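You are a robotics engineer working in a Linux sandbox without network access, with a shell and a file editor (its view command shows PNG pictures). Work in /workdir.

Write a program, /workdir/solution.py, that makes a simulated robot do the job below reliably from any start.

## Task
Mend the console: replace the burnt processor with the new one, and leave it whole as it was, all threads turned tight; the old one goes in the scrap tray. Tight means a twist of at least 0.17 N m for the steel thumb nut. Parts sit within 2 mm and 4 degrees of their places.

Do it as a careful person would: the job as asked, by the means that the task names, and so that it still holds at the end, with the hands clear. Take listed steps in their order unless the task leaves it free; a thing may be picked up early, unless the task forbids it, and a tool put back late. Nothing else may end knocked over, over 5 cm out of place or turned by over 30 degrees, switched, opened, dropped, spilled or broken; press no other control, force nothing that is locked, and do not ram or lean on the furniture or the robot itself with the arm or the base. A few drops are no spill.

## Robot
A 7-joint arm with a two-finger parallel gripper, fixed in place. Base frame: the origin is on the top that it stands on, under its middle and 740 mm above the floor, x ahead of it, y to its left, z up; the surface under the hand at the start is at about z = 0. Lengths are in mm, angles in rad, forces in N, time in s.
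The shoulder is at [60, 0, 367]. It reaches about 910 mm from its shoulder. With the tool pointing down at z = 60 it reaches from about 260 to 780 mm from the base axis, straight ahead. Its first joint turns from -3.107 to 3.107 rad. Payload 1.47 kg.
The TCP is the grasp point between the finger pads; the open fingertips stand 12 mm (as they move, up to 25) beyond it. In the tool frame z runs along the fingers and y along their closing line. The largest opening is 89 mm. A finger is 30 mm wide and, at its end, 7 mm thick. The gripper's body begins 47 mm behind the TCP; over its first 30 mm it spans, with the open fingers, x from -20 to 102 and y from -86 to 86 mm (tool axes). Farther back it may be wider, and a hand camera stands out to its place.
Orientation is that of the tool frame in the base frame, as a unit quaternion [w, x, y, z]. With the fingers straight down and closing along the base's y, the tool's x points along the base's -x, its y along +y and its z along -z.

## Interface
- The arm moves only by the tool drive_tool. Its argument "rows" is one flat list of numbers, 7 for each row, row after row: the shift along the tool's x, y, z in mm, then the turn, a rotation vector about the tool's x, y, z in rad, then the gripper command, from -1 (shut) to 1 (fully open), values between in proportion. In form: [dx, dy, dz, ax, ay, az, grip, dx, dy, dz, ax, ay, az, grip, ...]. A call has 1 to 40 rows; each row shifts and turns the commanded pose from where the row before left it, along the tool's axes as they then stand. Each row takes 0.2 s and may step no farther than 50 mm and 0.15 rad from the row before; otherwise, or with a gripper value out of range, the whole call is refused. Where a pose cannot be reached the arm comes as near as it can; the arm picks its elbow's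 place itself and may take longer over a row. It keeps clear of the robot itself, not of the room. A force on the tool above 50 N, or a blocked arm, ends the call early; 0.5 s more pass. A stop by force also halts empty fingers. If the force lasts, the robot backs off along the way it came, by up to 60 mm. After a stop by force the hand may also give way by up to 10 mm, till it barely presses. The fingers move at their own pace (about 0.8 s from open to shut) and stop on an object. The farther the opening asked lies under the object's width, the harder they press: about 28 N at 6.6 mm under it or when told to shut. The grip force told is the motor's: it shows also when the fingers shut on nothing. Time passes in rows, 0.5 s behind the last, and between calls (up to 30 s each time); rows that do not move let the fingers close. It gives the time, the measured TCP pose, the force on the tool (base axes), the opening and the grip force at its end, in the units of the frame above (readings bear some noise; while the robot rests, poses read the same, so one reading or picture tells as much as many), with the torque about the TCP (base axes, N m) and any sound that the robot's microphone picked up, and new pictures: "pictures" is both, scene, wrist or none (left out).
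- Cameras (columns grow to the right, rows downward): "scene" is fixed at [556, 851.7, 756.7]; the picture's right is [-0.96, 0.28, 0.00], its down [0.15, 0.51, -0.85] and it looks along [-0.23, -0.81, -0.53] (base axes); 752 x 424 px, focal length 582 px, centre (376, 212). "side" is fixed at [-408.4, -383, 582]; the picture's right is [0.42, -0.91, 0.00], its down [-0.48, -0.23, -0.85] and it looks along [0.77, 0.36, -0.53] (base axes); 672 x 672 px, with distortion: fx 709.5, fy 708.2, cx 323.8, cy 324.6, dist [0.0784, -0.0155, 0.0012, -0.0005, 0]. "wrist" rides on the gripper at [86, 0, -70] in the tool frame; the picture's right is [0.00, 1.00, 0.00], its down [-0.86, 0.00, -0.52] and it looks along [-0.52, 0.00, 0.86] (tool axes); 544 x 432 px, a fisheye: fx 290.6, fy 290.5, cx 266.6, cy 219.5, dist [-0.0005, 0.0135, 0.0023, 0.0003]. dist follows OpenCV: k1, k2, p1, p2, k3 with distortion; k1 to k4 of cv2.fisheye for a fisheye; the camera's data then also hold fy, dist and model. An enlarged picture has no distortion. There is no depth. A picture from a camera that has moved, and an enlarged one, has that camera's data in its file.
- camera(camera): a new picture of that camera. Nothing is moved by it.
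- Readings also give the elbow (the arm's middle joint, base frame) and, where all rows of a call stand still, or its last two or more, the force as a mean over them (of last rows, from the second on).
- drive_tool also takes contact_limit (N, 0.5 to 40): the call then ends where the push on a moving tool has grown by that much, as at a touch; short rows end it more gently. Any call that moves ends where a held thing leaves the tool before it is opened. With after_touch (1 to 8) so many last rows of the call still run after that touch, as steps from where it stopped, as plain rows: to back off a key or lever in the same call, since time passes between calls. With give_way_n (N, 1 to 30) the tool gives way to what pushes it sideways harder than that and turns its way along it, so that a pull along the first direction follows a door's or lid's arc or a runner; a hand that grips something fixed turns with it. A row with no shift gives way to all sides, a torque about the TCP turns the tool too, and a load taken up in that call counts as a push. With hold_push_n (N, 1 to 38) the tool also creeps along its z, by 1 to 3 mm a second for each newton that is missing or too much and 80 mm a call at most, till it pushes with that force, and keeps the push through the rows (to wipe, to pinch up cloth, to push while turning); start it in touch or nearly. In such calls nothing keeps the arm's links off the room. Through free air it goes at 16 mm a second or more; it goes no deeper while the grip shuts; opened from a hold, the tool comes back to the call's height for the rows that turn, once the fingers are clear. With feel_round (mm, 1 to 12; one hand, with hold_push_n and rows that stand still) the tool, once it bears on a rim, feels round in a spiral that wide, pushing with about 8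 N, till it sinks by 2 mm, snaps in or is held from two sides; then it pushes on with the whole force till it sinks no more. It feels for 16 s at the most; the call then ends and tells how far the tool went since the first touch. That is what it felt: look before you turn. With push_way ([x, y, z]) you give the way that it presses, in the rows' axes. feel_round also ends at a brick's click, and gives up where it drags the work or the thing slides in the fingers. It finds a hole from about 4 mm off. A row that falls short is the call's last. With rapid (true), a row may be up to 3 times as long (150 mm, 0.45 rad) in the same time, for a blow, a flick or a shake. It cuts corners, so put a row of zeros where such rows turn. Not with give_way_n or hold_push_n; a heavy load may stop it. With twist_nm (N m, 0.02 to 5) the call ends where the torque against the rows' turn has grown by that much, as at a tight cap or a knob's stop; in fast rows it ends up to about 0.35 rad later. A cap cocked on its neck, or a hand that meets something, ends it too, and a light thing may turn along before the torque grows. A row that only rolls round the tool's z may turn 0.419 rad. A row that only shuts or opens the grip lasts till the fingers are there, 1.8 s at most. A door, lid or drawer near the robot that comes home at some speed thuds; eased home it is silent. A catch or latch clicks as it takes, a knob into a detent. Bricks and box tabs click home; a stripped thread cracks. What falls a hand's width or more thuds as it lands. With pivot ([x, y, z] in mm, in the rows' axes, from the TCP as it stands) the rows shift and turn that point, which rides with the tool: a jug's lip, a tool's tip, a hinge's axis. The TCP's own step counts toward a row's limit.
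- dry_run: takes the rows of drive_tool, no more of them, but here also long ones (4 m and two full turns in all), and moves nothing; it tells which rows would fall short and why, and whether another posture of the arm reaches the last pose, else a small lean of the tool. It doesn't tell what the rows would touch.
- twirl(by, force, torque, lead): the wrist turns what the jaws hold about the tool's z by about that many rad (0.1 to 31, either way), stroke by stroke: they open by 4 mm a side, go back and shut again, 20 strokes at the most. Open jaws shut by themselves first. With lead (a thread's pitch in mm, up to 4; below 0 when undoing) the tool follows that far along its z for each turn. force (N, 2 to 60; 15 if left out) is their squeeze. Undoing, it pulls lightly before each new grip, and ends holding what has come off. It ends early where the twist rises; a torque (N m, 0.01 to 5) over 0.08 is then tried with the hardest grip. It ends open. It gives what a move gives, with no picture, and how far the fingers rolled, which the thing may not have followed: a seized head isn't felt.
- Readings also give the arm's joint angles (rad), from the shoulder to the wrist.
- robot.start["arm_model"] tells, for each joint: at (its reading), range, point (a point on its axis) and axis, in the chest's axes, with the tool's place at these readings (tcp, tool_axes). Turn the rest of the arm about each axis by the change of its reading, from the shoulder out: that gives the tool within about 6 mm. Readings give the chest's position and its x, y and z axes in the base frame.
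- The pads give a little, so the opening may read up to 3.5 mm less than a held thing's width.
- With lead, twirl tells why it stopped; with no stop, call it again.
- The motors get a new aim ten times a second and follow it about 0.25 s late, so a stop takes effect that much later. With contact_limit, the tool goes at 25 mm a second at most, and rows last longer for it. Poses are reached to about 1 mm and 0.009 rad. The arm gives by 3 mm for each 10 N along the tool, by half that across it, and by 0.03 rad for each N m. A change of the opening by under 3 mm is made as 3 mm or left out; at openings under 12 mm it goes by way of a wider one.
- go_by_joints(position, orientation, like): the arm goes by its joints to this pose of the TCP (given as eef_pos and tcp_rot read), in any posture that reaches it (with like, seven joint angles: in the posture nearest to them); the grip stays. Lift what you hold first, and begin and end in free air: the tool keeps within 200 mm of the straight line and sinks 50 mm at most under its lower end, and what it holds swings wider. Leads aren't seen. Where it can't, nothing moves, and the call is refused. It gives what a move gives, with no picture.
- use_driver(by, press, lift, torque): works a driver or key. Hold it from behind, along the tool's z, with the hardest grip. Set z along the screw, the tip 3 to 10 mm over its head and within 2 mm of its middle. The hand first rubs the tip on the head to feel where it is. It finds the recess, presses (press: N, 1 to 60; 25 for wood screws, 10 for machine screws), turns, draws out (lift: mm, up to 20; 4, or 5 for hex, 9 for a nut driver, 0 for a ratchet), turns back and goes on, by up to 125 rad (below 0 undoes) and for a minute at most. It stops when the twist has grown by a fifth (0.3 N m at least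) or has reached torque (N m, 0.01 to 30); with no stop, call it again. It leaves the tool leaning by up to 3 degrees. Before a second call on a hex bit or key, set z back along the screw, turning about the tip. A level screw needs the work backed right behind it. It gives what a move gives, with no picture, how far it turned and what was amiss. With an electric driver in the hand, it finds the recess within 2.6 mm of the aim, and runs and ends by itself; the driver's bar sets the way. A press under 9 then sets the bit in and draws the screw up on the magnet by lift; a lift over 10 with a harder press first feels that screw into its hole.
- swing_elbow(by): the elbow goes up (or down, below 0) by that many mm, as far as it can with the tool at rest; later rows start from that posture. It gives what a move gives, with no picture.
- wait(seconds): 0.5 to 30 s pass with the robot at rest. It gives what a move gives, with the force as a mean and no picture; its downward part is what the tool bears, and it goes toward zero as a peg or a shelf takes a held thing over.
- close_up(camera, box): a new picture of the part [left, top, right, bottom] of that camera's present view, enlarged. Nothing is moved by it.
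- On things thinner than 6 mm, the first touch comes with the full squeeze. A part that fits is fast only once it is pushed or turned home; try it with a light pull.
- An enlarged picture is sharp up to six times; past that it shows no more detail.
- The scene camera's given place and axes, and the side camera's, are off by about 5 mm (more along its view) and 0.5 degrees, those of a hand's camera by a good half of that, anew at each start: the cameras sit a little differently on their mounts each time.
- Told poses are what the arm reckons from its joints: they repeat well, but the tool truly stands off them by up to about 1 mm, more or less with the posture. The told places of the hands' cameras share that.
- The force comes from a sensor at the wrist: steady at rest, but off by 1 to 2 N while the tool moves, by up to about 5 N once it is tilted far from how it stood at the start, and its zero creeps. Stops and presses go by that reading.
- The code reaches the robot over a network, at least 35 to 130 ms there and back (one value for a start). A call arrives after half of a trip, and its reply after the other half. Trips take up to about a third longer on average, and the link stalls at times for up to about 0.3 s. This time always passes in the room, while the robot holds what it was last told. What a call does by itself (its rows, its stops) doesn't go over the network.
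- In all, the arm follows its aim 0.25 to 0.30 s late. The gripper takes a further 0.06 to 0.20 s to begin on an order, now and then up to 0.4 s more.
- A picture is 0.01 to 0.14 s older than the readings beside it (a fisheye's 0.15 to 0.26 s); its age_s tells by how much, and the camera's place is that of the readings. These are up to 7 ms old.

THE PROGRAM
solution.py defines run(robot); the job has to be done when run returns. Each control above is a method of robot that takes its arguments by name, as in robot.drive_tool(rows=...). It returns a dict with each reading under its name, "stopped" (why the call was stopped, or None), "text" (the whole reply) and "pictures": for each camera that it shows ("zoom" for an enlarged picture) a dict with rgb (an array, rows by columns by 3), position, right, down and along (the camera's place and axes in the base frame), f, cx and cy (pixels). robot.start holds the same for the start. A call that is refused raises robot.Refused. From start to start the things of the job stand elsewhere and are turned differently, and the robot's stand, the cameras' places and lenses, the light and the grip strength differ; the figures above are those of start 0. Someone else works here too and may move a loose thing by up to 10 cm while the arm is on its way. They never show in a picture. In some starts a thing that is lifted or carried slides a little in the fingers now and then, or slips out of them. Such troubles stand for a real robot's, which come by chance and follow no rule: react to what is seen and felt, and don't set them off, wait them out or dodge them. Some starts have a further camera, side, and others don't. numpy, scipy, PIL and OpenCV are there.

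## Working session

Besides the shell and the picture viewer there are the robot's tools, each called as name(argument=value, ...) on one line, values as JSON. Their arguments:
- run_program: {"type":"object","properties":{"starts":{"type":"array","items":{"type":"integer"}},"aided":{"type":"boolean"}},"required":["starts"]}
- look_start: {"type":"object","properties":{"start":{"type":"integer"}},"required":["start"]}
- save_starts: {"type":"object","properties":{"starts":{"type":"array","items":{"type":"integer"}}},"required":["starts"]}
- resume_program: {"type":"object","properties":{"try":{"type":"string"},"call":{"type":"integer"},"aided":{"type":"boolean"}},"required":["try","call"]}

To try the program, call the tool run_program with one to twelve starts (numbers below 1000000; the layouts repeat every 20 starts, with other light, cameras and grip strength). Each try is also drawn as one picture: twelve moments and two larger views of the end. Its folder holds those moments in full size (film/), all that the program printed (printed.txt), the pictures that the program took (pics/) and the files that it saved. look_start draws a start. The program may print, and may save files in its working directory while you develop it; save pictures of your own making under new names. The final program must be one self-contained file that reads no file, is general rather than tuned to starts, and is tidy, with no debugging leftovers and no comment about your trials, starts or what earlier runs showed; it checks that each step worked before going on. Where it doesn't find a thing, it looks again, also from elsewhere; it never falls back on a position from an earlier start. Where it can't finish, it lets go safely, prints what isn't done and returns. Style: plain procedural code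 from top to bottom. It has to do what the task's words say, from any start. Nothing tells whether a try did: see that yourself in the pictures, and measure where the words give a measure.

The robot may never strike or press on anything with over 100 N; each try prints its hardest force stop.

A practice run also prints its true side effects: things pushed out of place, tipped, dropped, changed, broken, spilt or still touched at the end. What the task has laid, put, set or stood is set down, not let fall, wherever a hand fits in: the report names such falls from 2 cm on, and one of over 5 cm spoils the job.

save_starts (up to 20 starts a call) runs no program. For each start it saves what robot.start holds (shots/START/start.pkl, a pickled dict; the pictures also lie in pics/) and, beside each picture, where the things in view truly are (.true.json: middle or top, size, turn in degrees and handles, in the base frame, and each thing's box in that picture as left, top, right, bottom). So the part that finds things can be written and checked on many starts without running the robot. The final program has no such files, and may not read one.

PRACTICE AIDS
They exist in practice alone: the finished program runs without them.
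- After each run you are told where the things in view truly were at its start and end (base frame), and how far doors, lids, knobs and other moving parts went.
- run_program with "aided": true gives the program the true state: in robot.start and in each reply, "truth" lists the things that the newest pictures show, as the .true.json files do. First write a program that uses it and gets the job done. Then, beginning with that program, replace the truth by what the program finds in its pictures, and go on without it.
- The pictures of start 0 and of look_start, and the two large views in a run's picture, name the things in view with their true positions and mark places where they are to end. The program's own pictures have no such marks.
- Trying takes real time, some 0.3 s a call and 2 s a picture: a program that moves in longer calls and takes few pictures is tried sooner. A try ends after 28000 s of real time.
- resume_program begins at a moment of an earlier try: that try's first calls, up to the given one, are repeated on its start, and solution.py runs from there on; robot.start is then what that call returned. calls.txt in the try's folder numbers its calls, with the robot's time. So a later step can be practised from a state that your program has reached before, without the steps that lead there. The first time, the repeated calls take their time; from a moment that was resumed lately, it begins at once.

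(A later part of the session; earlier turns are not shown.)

run_program(starts=[224,155,1081,1013,1086,1087,1072,62,63,65,70,77], aided=true)

```text
start 224: the program ran to its end; ended at 866 s after 563 calls; force stops 0; side effects: none; picture: runs/042_start224/film.png
truly, at the start (base frame, mm): new processor middle [663.0, 369.0, 15.0], turned -135.0 degrees; heat sink middle [604.0, 146.0, 47.0], turned -135.0 degrees; cooling fan middle [604.0, 146.0, 62.0], turned -135.0 degrees; steel thumb nut middle [644.0, 185.0, 76.0], turned -135.0 degrees; steel thumb nut middle [564.0, 106.0, 76.0], turned -135.0 degrees; scrap tray top [460.0, 38.0, 4.0], turned 42.0 degrees
truly, at the end (base frame, mm): new processor middle [663.0, 369.0, 15.0], turned -135.0 degrees; heat sink middle [604.0, 146.0, 48.0], turned -134.0 degrees; cooling fan middle [604.0, 146.0, 63.0], turned -134.0 degrees; steel thumb nut middle [480.0, 237.0, 7.0], turned 14.0 degrees; steel thumb nut middle [564.0, 106.0, 76.0], turned -135.0 degrees; scrap tray top [460.0, 38.0, 4.0], turned 42.0 degrees; open console middle [614.0, 136.0, 42.0], turned -135.0 degrees; scrap tray middle [460.0, 38.0, 11.0], turned -138.0 degrees; leaflet middle [704.0, -106.0, 133.0], turned -134.0 degrees; memory card middle [380.0, -141.0, 37.0], turned -135.0 degrees
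t 866.0 calls 563

start 155: the program ran to its end; ended at 669 s after 400 calls; force stops 0; side effects: none; picture: runs/042_start155/film.png
truly, at the start (base frame, mm): new processor middle [663.0, 369.0, 15.0], turned -135.0 degrees; heat sink middle [604.0, 146.0, 47.0], turned -135.0 degrees; cooling fan middle [604.0, 146.0, 62.0], turned -135.0 degrees; steel thumb nut middle [644.0, 185.0, 76.0], turned -135.0 degrees; steel thumb nut middle [564.0, 106.0, 76.0], turned -135.0 degrees; scrap tray top [458.0, 11.0, 4.0], turned 61.0 degrees; scrap tray middle [458.0, 11.0, 11.0], turned -119.0 degrees; memory card middle [380.0, -141.0, 37.0], turned -135.0 degrees; video card middle [231.0, -106.0, 37.0], turned -135.0 degrees; open console middle [614.0, 136.0, 42.0], turned -135.0 degrees; sound card middle [348.0, -173.0, 37.0], turned -135.0 degrees; processor card middle [316.0, -205.0, 37.0], turned -135.0 degrees
truly, at the end (base frame, mm): new processor middle [663.0, 369.0, 15.0], turned -135.0 degrees; heat sink middle [604.0, 146.0, 48.0], turned -135.0 degrees; cooling fan middle [604.0, 146.0, 63.0], turned -135.0 degrees; steel thumb nut middle [492.0, 218.0, 7.0], turned 92.0 degrees; steel thumb nut middle [564.0, 106.0, 76.0], turned -135.0 degrees; scrap tray top [458.0, 11.0, 4.0], turned 61.0 degrees; open console middle [614.0, 136.0, 42.0], turned -135.0 degrees; scrap tray middle [458.0, 11.0, 11.0], turned -119.0 degrees; leaflet middle [812.0, 43.0, 133.0], turned -133.0 degrees; memory card middle [380.0, -141.0, 37.0], turned -135.0 degrees
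The first nut is no longer in the fingers and has to be found again.
t 669.0 calls 400

start 1081: the program ran to its end; ended at 728 s after 463 calls; force stops 0; side effects: none; picture: runs/042_start1081/film.png
truly, at the start (base frame, mm): new processor middle [730.0, -208.0, 15.0], turned -180.0 degrees; heat sink middle [530.0, -324.0, 47.0], turned 180.0 degrees; cooling fan middle [530.0, -324.0, 62.0], turned -180.0 degrees; steel thumb nut middle [586.0, -324.0, 76.0], turned -180.0 degrees; steel thumb nut middle [474.0, -324.0, 76.0], turned -180.0 degrees; scrap tray top [315.0, -254.0, 4.0], turned 32.0 degrees; scrap tray middle [315.0, -254.0, 11.0], turned -148.0 degrees
truly, at the end (base frame, mm): new processor middle [730.0, -208.0, 15.0], turned -180.0 degrees; heat sink middle [530.0, -324.0, 48.0], turned -179.0 degrees; cooling fan middle [530.0, -324.0, 63.0], turned -179.0 degrees; steel thumb nut middle [548.0, -173.0, 7.0], turned -4.0 degrees; steel thumb nut middle [474.0, -324.0, 76.0], turned -180.0 degrees; scrap tray top [315.0, -254.0, 4.0], turned 32.0 degrees; open console middle [530.0, -338.0, 42.0], turned -180.0 degrees; scrap tray middle [315.0, -254.0, 11.0], turned -148.0 degrees; leaflet middle [599.0, -573.0, 133.0], turned -180.0 degrees
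t 728.5 calls 463

start 1013: the program ran to its end; ended at 988 s after 563 calls; force stops 1, the hardest at 50 N; side effects: none; picture: runs/042_start1013/film.png
truly, at the start (base frame, mm): new processor middle [380.0, 157.0, 15.0], turned -135.0 degrees; heat sink middle [321.0, -67.0, 47.0], turned -135.0 degrees; cooling fan middle [321.0, -67.0, 62.0], turned -135.0 degrees; steel thumb nut middle [361.0, -27.0, 76.0], turned -135.0 degrees; steel thumb nut middle [281.0, -106.0, 76.0], turned -135.0 degrees; scrap tray top [181.0, -285.0, 4.0], turned 18.0 degrees; scrap tray middle [181.0, -285.0, 11.0], turned -162.0 degrees; leaflet middle [506.0, -234.0, 133.0], turned -137.0 degrees; memory card middle [97.0, -353.0, 37.0], turned -135.0 degrees; open console middle [331.0, -76.0, 42.0], turned -135.0 degrees; sound card middle [65.0, -385.0, 37.0], turned -135.0 degrees; processor card middle [33.0, -417.0, 37.0], turned -135.0 degrees; video card middle [-52.0, -318.0, 37.0], turned -135.0 degrees
truly, at the end (base frame, mm): new processor middle [380.0, 157.0, 15.0], turned -135.0 degrees; heat sink middle [321.0, -66.0, 48.0], turned -134.0 degrees; cooling fan middle [321.0, -66.0, 63.0], turned -134.0 degrees; steel thumb nut middle [457.0, 103.0, 7.0], turned 15.0 degrees; steel thumb nut middle [281.0, -106.0, 76.0], turned -135.0 degrees; scrap tray top [181.0, -285.0, 4.0], turned 18.0 degrees; red plug middle [615.0, 165.0, 6.0], turned 45.0 degrees; red patch lead middle [549.0, 254.0, 3.0]; red plug middle [639.0, 189.0, 6.0], turned 45.0 degrees; open console middle [331.0, -76.0, 42.0], turned -135.0 degrees; blue plug middle [664.0, 214.0, 6.0], turned 45.0 degrees; blue patch lead middle [598.0, 303.0, 3.0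]; blue plug middle [688.0, 238.0, 6.0], turned 45.0 degrees; leaflet middle [506.0, -234.0, 133.0], turned -137.0 degrees
The first nut is no longer in the fingers and has to be found again.
The first nut is no longer in the fingers and has to be found again.
t 987.8 calls 563

start 1086: the program ran to its end; ended at 866 s after 519 calls; force stops 0; side effects: cpu nut0 is still touched; picture: runs/042_start1086/film.png
truly, at the start (base frame, mm): new processor middle [734.0, 440.0, 15.0], turned -135.0 degrees; heat sink middle [675.0, 216.0, 47.0], turned -135.0 degrees; cooling fan middle [675.0, 216.0, 62.0], turned -135.0 degrees; steel thumb nut middle [714.0, 256.0, 76.0], turned -135.0 degrees; steel thumb nut middle [635.0, 177.0, 76.0], turned -135.0 degrees; burnt processor middle [675.0, 216.0, 24.0], turned -135.0 degrees; scrap tray top [453.0, 108.0, 4.0], turned 49.0 degrees; scrap tray middle [453.0, 108.0, 11.0], turned -131.0 degrees
truly, at the end (base frame, mm): new processor middle [734.0, 440.0, 15.0], turned -135.0 degrees; heat sink middle [674.0, 216.0, 48.0], turned -134.0 degrees; cooling fan middle [674.0, 216.0, 63.0], turned -134.0 degrees; steel thumb nut middle [478.0, 341.0, 122.0], turned 44.0 degrees; steel thumb nut middle [635.0, 176.0, 76.0], turned -135.0 degrees; burnt processor middle [674.0, 216.0, 25.0], turned -135.0 degrees; scrap tray top [453.0, 108.0, 4.0], turned 49.0 degrees; scrap tray middle [453.0, 108.0, 11.0], turned -131.0 degrees; open console middle [684.0, 206.0, 42.0], turned -135.0 degrees; memory card middle [450.0, -70.0, 37.0], turned -135.0 degrees; video card middle [302.0, -35.0, 37.0], turned -135.0 degrees; leaflet middle [773.0, 9.0, 133.0], turned -133.0 degrees
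bot))
         ~~~~^^^^^^^^^^^^^^^
  File "solution.py", line 1676, in _run
    if pick(robot, name): turn_over(robot, name)
                          ~~~~~~~~~^^^^^^^^^^^^^
  File "solution.py", line 1580, in w
    try: r = fn(*a, **k)
             ~~^^^^^^^^^
  File "solution.py", line 1314, in turn_over
    park(robot, name)
    ~~~~^^^^^^^^^^^^^
  File "solution.py", line 1580, in w
    try: r = fn(*a, **k)
             ~~^^^^^^^^^
  File "solution.py", line 1256, in park
    raise Stuck(f"there was no free place for the {name}")
<run_path>.Stuck: there was no free place for the first nut

t 865.5 calls 519

start 1087: the program ran to its end; ended at 773 s after 484 calls; force stops 0; side effects: none; picture: runs/042_start1087/film.png
truly, at the start (base frame, mm): new processor middle [208.0, 630.0, 15.0], turned -90.0 degrees; heat sink middle [324.0, 430.0, 47.0], turned -90.0 degrees; cooling fan middle [324.0, 430.0, 62.0], turned -90.0 degrees; steel thumb nut middle [324.0, 486.0, 76.0], turned -90.0 degrees; steel thumb nut middle [324.0, 374.0, 76.0], turned -90.0 degrees; scrap tray top [297.0, 210.0, 4.0], turned 66.0 degrees; open console middle [338.0, 430.0, 42.0], turned -90.0 degrees; scrap tray middle [297.0, 210.0, 11.0], turned -114.0 degrees
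truly, at the end (base frame, mm): new processor middle [208.0, 630.0, 15.0], turned -90.0 degrees; heat sink middle [324.0, 430.0, 48.0], turned -89.0 degrees; cooling fan middle [324.0, 430.0, 63.0], turned -89.0 degrees; steel thumb nut middle [163.0, 522.0, 7.0], turned 108.0 degrees; steel thumb nut middle [324.0, 374.0, 76.0], turned -90.0 degrees; scrap tray top [297.0, 210.0, 4.0], turned 66.0 degrees; open console middle [338.0, 430.0, 42.0], turned -90.0 degrees; red patch lead middle [258.0, 818.0, 3.0]; scrap tray middle [297.0, 210.0, 11.0], turned -114.0 degrees; red plug middle [368.0, 801.0, 6.0], turned 90.0 degrees; leaflet middle [535.0, 340.0, 133.0], turned -90.0 degrees; red plug middle [368.0, 835.0, 6.0], turned 90.0 degrees
The first nut is no longer in the fingers and has to be found again.
t 773.4 calls 484

start 1072: the program ran to its end; ended at 1018 s after 701 calls; force stops 0; side effects: none; picture: runs/042_start1072/film.png
truly, at the start (base frame, mm): new processor middle [730.0, -208.0, 15.0], turned -180.0 degrees; heat sink middle [530.0, -324.0, 47.0], turned 180.0 degrees; cooling fan middle [530.0, -324.0, 62.0], turned -180.0 degrees; steel thumb nut middle [586.0, -324.0, 76.0], turned -180.0 degrees; steel thumb nut middle [474.0, -324.0, 76.0], turned -180.0 degrees; scrap tray top [276.0, -365.0, 4.0], turned 8.0 degrees; open console middle [530.0, -338.0, 42.0], turned -180.0 degrees; scrap tray middle [276.0, -365.0, 11.0], turned -172.0 degrees; memory card middle [169.0, -368.0, 37.0], turned -180.0 degrees; video card middle [89.0, -238.0, 37.0], turned -180.0 degrees; leaflet middle [549.0, -555.0, 133.0], turned -177.0 degrees; sound card middle [124.0, -368.0, 37.0], turned -180.0 degrees
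truly, at the end (base frame, mm): new processor middle [730.0, -208.0, 15.0], turned -180.0 degrees; heat sink middle [530.0, -324.0, 48.0], turned -179.0 degrees; cooling fan middle [530.0, -324.0, 63.0], turned -179.0 degrees; steel thumb nut middle [129.0, 18.0, 12.0], turned 5.0 degrees; steel thumb nut middle [474.0, -324.0, 76.0], turned -180.0 degrees; scrap tray top [276.0, -365.0, 4.0], turned 8.0 degrees; open console middle [530.0, -338.0, 42.0], turned -180.0 degrees; leaflet middle [549.0, -555.0, 133.0], turned -177.0 degrees; scrap tray middle [276.0, -365.0, 11.0], turned -172.0 degrees; memory card middle [169.0, -368.0, 37.0], turned -180.0 degrees; red plug middle [901.0, -368.0, 6.0], turned 0.0 degrees
The first nut is no longer in the fingers and has to be found again.
File "solution.py", line 1626, in run
    try: _run(_Robot(robot))
         ~~~~^^^^^^^^^^^^^^^
  File "solution.py", line 1673, in _run
    T = locate(robot, name)
  File "solution.py", line 1580, in w
    try: r = fn(*a, **k)
             ~~^^^^^^^^^
  File "solution.py", line 992, in locate
    found = search(robot, name) if T is None else T
            ~~~~~~^^^^^^^^^^^^^
  File "solution.py", line 1580, in w
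    try: r = fn(*a, **k)
             ~~^^^^^^^^^
  File "solution.py", line 907, in search
    raise Stuck(f"the {name} was not found")
<run_path>.Stuck: the first nut was not found

t 1018.0 calls 701

start 62: the program ran to its end; ended at 848 s after 513 calls; force stops 0; side effects: none; picture: runs/042_start62/film.png
truly, at the start (base frame, mm): new processor middle [208.0, 630.0, 15.0], turned -90.0 degrees; heat sink middle [324.0, 430.0, 47.0], turned -90.0 degrees; cooling fan middle [324.0, 430.0, 62.0], turned -90.0 degrees; steel thumb nut middle [324.0, 486.0, 76.0], turned -90.0 degrees; steel thumb nut middle [324.0, 374.0, 76.0], turned -90.0 degrees; scrap tray top [452.0, 194.0, 4.0], turned 92.0 degrees; open console middle [338.0, 430.0, 42.0], turned -90.0 degrees; scrap tray middle [452.0, 194.0, 11.0], turned -88.0 degrees; memory card middle [368.0, 69.0, 37.0], turned -90.0 degrees; leaflet middle [553.0, 476.0, 133.0], turned -95.0 degrees; video card middle [238.0, -11.0, 37.0], turned -90.0 degrees; sound card middle [368.0, 24.0, 37.0], turned -90.0 degrees
truly, at the end (base frame, mm): new processor middle [208.0, 630.0, 15.0], turned -90.0 degrees; heat sink middle [324.0, 430.0, 48.0], turned -90.0 degrees; cooling fan middle [324.0, 430.0, 63.0], turned -89.0 degrees; steel thumb nut middle [117.0, 531.0, 7.0], turned -53.0 degrees; steel thumb nut middle [324.0, 374.0, 76.0], turned -90.0 degrees; scrap tray top [452.0, 194.0, 4.0], turned 92.0 degrees; open console middle [338.0, 430.0, 42.0], turned -90.0 degrees; red patch lead middle [258.0, 818.0, 3.0]; red plug middle [368.0, 801.0, 6.0], turned 90.0 degrees
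t 848.2 calls 513

start 63: the program ran to its end; ended at 1055 s after 577 calls; force stops 0; side effects: none; picture: runs/042_start63/film.png
truly, at the start (base frame, mm): new processor middle [416.0, 122.0, 15.0], turned -135.0 degrees; heat sink middle [356.0, -102.0, 47.0], turned -135.0 degrees; cooling fan middle [356.0, -102.0, 62.0], turned -135.0 degrees; steel thumb nut middle [396.0, -62.0, 76.0], turned -135.0 degrees; steel thumb nut middle [317.0, -141.0, 76.0], turned -135.0 degrees; scrap tray top [226.0, -249.0, 4.0], turned 17.0 degrees; open console middle [366.0, -112.0, 42.0], turned -135.0 degrees; leaflet middle [522.0, -288.0, 133.0], turned -134.0 degrees; red plug middle [650.0, 129.0, 6.0], turned 45.0 degrees; red patch lead middle [585.0, 219.0, 3.0]; red plug middle [674.0, 153.0, 6.0], turned 45.0 degrees; scrap tray middle [226.0, -249.0, 11.0], turned -163.0 degrees
truly, at the end (base frame, mm): new processor middle [416.0, 122.0, 15.0], turned -135.0 degrees; heat sink middle [356.0, -102.0, 48.0], turned -135.0 degrees; cooling fan middle [356.0, -102.0, 63.0], turned -135.0 degrees; steel thumb nut middle [484.0, 78.0, 7.0], turned 133.0 degrees; steel thumb nut middle [317.0, -141.0, 76.0], turned -135.0 degrees; scrap tray top [226.0, -249.0, 4.0], turned 17.0 degrees; red plug middle [650.0, 129.0, 6.0], turned 45.0 degrees; red patch lead middle [585.0, 219.0, 3.0]; red plug middle [674.0, 153.0, 6.0], turned 45.0 degrees; open console middle [366.0, -112.0, 42.0], turned -135.0 degrees; blue plug middle [699.0, 179.0, 6.0], turned 45.0 degrees; blue patch lead middle [634.0, 268.0, 3.0]; blue plug middle [723.0, 203.0, 6.0], turned 45.0 degrees; leaflet middle [522.0, -288.0, 133.0], turned -134.0 degrees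; yellow plug middle [668.0, 400.0, 6.0], turned -45.0 degrees
The first nut is no longer in the fingers and has to be found again.
t 1054.8 calls 577

start 65: the program ran to its end; ended at 981 s after 647 calls; force stops 1, the hardest at 73 N; side effects: cage leaflet tipped; cage leaflet was pushed out of place; picture: runs/042_start65/film.png
truly, at the start (base frame, mm): new processor middle [380.0, 86.0, 15.0], turned -135.0 degrees; heat sink middle [321.0, -137.0, 47.0], turned -135.0 degrees; cooling fan middle [321.0, -137.0, 62.0], turned -135.0 degrees; steel thumb nut middle [361.0, -98.0, 76.0], turned -135.0 degrees; steel thumb nut middle [281.0, -177.0, 76.0], turned -135.0 degrees; scrap tray top [137.0, -253.0, 4.0], turned 41.0 degrees; red patch lead middle [549.0, 183.0, 3.0]; red plug middle [614.0, 94.0, 6.0], turned 45.0 degrees; blue patch lead middle [598.0, 233.0, 3.0]; red plug middle [639.0, 118.0, 6.0], turned 45.0 degrees; open console middle [331.0, -147.0, 42.0], turned -135.0 degrees; blue plug middle [664.0, 143.0, 6.0], turned 45.0 degrees
truly, at the end (base frame, mm): new processor middle [380.0, 86.0, 15.0], turned -135.0 degrees; heat sink middle [318.0, -134.0, 48.0], turned -132.0 degrees; cooling fan middle [318.0, -134.0, 63.0], turned -132.0 degrees; steel thumb nut middle [249.0, -500.0, 12.0], turned -162.0 degrees; steel thumb nut middle [280.0, -175.0, 76.0], turned -132.0 degrees; scrap tray top [137.0, -253.0, 4.0], turned 41.0 degrees; open console middle [328.0, -144.0, 42.0], turned -132.0 degrees; leaflet middle [485.0, -97.0, 65.0], turned -87.0 degrees; scrap tray middle [137.0, -253.0, 11.0], turned -139.0 degrees; memory card middle [97.0, -424.0, 37.0], turned -135.0 degrees
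File "solution.py", line 1626, in run
    try: _run(_Robot(robot))
         ~~~~^^^^^^^^^^^^^^^
  File "solution.py", line 1673, in _run
    T = locate(robot, name)
  File "solution.py", line 1580, in w
    try: r = fn(*a, **k)
             ~~^^^^^^^^^
  File "solution.py", line 992, in locate
    found = search(robot, name) if T is None else T
            ~~~~~~^^^^^^^^^^^^^
  File "solution.py", line 1580, in w
    try: r = fn(*a, **k)
             ~~^^^^^^^^^
  File "solution.py", line 907, in search
    raise Stuck(f"the {name} was not found")
<run_path>.Stuck: the first nut was not found

t 981.0 calls 647

start 70: the program ran to its end; ended at 857 s after 520 calls; force stops 0; side effects: none; picture: runs/042_start70/film.png
truly, at the start (base frame, mm): new processor middle [730.0, -208.0, 15.0], turned -180.0 degrees; heat sink middle [530.0, -324.0, 47.0], turned 180.0 degrees; cooling fan middle [530.0, -324.0, 62.0], turned -180.0 degrees; steel thumb nut middle [586.0, -324.0, 76.0], turned -180.0 degrees; steel thumb nut middle [474.0, -324.0, 76.0], turned -180.0 degrees; scrap tray top [313.0, -285.0, 4.0], turned 13.0 degrees; memory card middle [169.0, -368.0, 37.0], turned -180.0 degrees; sound card middle [124.0, -368.0, 37.0], turned -180.0 degrees; processor card middle [79.0, -368.0, 37.0], turned -180.0 degrees; video card middle [89.0, -238.0, 37.0], turned -180.0 degrees; scrap tray middle [313.0, -285.0, 11.0], turned -167.0 degrees; leaflet middle [-110.0, -577.0, 133.0], turned 180.0 degrees
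truly, at the end (base frame, mm): new processor middle [730.0, -208.0, 15.0], turned -180.0 degrees; heat sink middle [530.0, -324.0, 48.0], turned -179.0 degrees; cooling fan middle [530.0, -324.0, 63.0], turned -179.0 degrees; steel thumb nut middle [497.0, -170.0, 7.0], turned -5.0 degrees; steel thumb nut middle [474.0, -324.0, 76.0], turned -180.0 degrees; scrap tray top [313.0, -285.0, 4.0], turned 13.0 degrees; open console middle [530.0, -338.0, 42.0], turned -180.0 degrees; scrap tray middle [313.0, -285.0, 11.0], turned -167.0 degrees; leaflet middle [543.0, -546.0, 133.0], turned 178.0 degrees; memory card middle [169.0, -368.0, 37.0], turned -180.0 degrees
t 856.8 calls 520

start 77: the program ran to its end; ended at 890 s after 517 calls; force stops 0; side effects: cpu nut0 is still touched; picture: runs/042_start77/film.png
truly, at the start (base frame, mm): new processor middle [451.0, 157.0, 15.0], turned -135.0 degrees; heat sink middle [392.0, -67.0, 47.0], turned -135.0 degrees; cooling fan middle [392.0, -67.0, 62.0], turned -135.0 degrees; steel thumb nut middle [431.0, -27.0, 76.0], turned -135.0 degrees; steel thumb nut middle [352.0, -106.0, 76.0], turned -135.0 degrees; scrap tray top [197.0, -147.0, 4.0], turned 51.0 degrees; leaflet middle [538.0, -264.0, 133.0], turned -138.0 degrees; open console middle [402.0, -76.0, 42.0], turned -135.0 degrees; scrap tray middle [197.0, -147.0, 11.0], turned -129.0 degrees; memory card middle [167.0, -353.0, 37.0], turned -135.0 degrees; sound card middle [136.0, -385.0, 37.0], turned -135.0 degrees
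truly, at the end (base frame, mm): new processor middle [451.0, 157.0, 15.0], turned -135.0 degrees; heat sink middle [391.0, -66.0, 48.0], turned -134.0 degrees; cooling fan middle [391.0, -66.0, 63.0], turned -134.0 degrees; steel thumb nut middle [364.0, 135.0, 112.0], turned 45.0 degrees; steel thumb nut middle [352.0, -106.0, 76.0], turned -135.0 degrees; scrap tray top [197.0, -147.0, 4.0], turned 51.0 degrees; open console middle [401.0, -76.0, 42.0], turned -135.0 degrees; red patch lead middle [620.0, 254.0, 3.0]; red plug middle [685.0, 165.0, 6.0], turned 45.0 degrees; scrap tray middle [197.0, -147.0, 11.0], turned -129.0 degrees; red plug middle [709.0, 189.0, 6.0], turned 45.0 degrees; blue patch lead middle [669.0, 303.0, 3.0]; blue plug middle [735.0, 214.0, 6.0], turned 45.0 degrees; blue plug middle [759.0, 238.0, 6.0], turned 45.0 degrees; leaflet middle [538.0, -264.0, 133.0], turned -138.0 degrees
bot))
         ~~~~^^^^^^^^^^^^^^^
  File "solution.py", line 1676, in _run
    if pick(robot, name): turn_over(robot, name)
                          ~~~~~~~~~^^^^^^^^^^^^^
  File "solution.py", line 1580, in w
    try: r = fn(*a, **k)
             ~~^^^^^^^^^
  File "solution.py", line 1314, in turn_over
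    park(robot, name)
    ~~~~^^^^^^^^^^^^^
  File "solution.py", line 1580, in w
    try: r = fn(*a, **k)
             ~~^^^^^^^^^
  File "solution.py", line 1256, in park
    raise Stuck(f"there was no free place for the {name}")
<run_path>.Stuck: there was no free place for the first nut

t 890.0 calls 517
```

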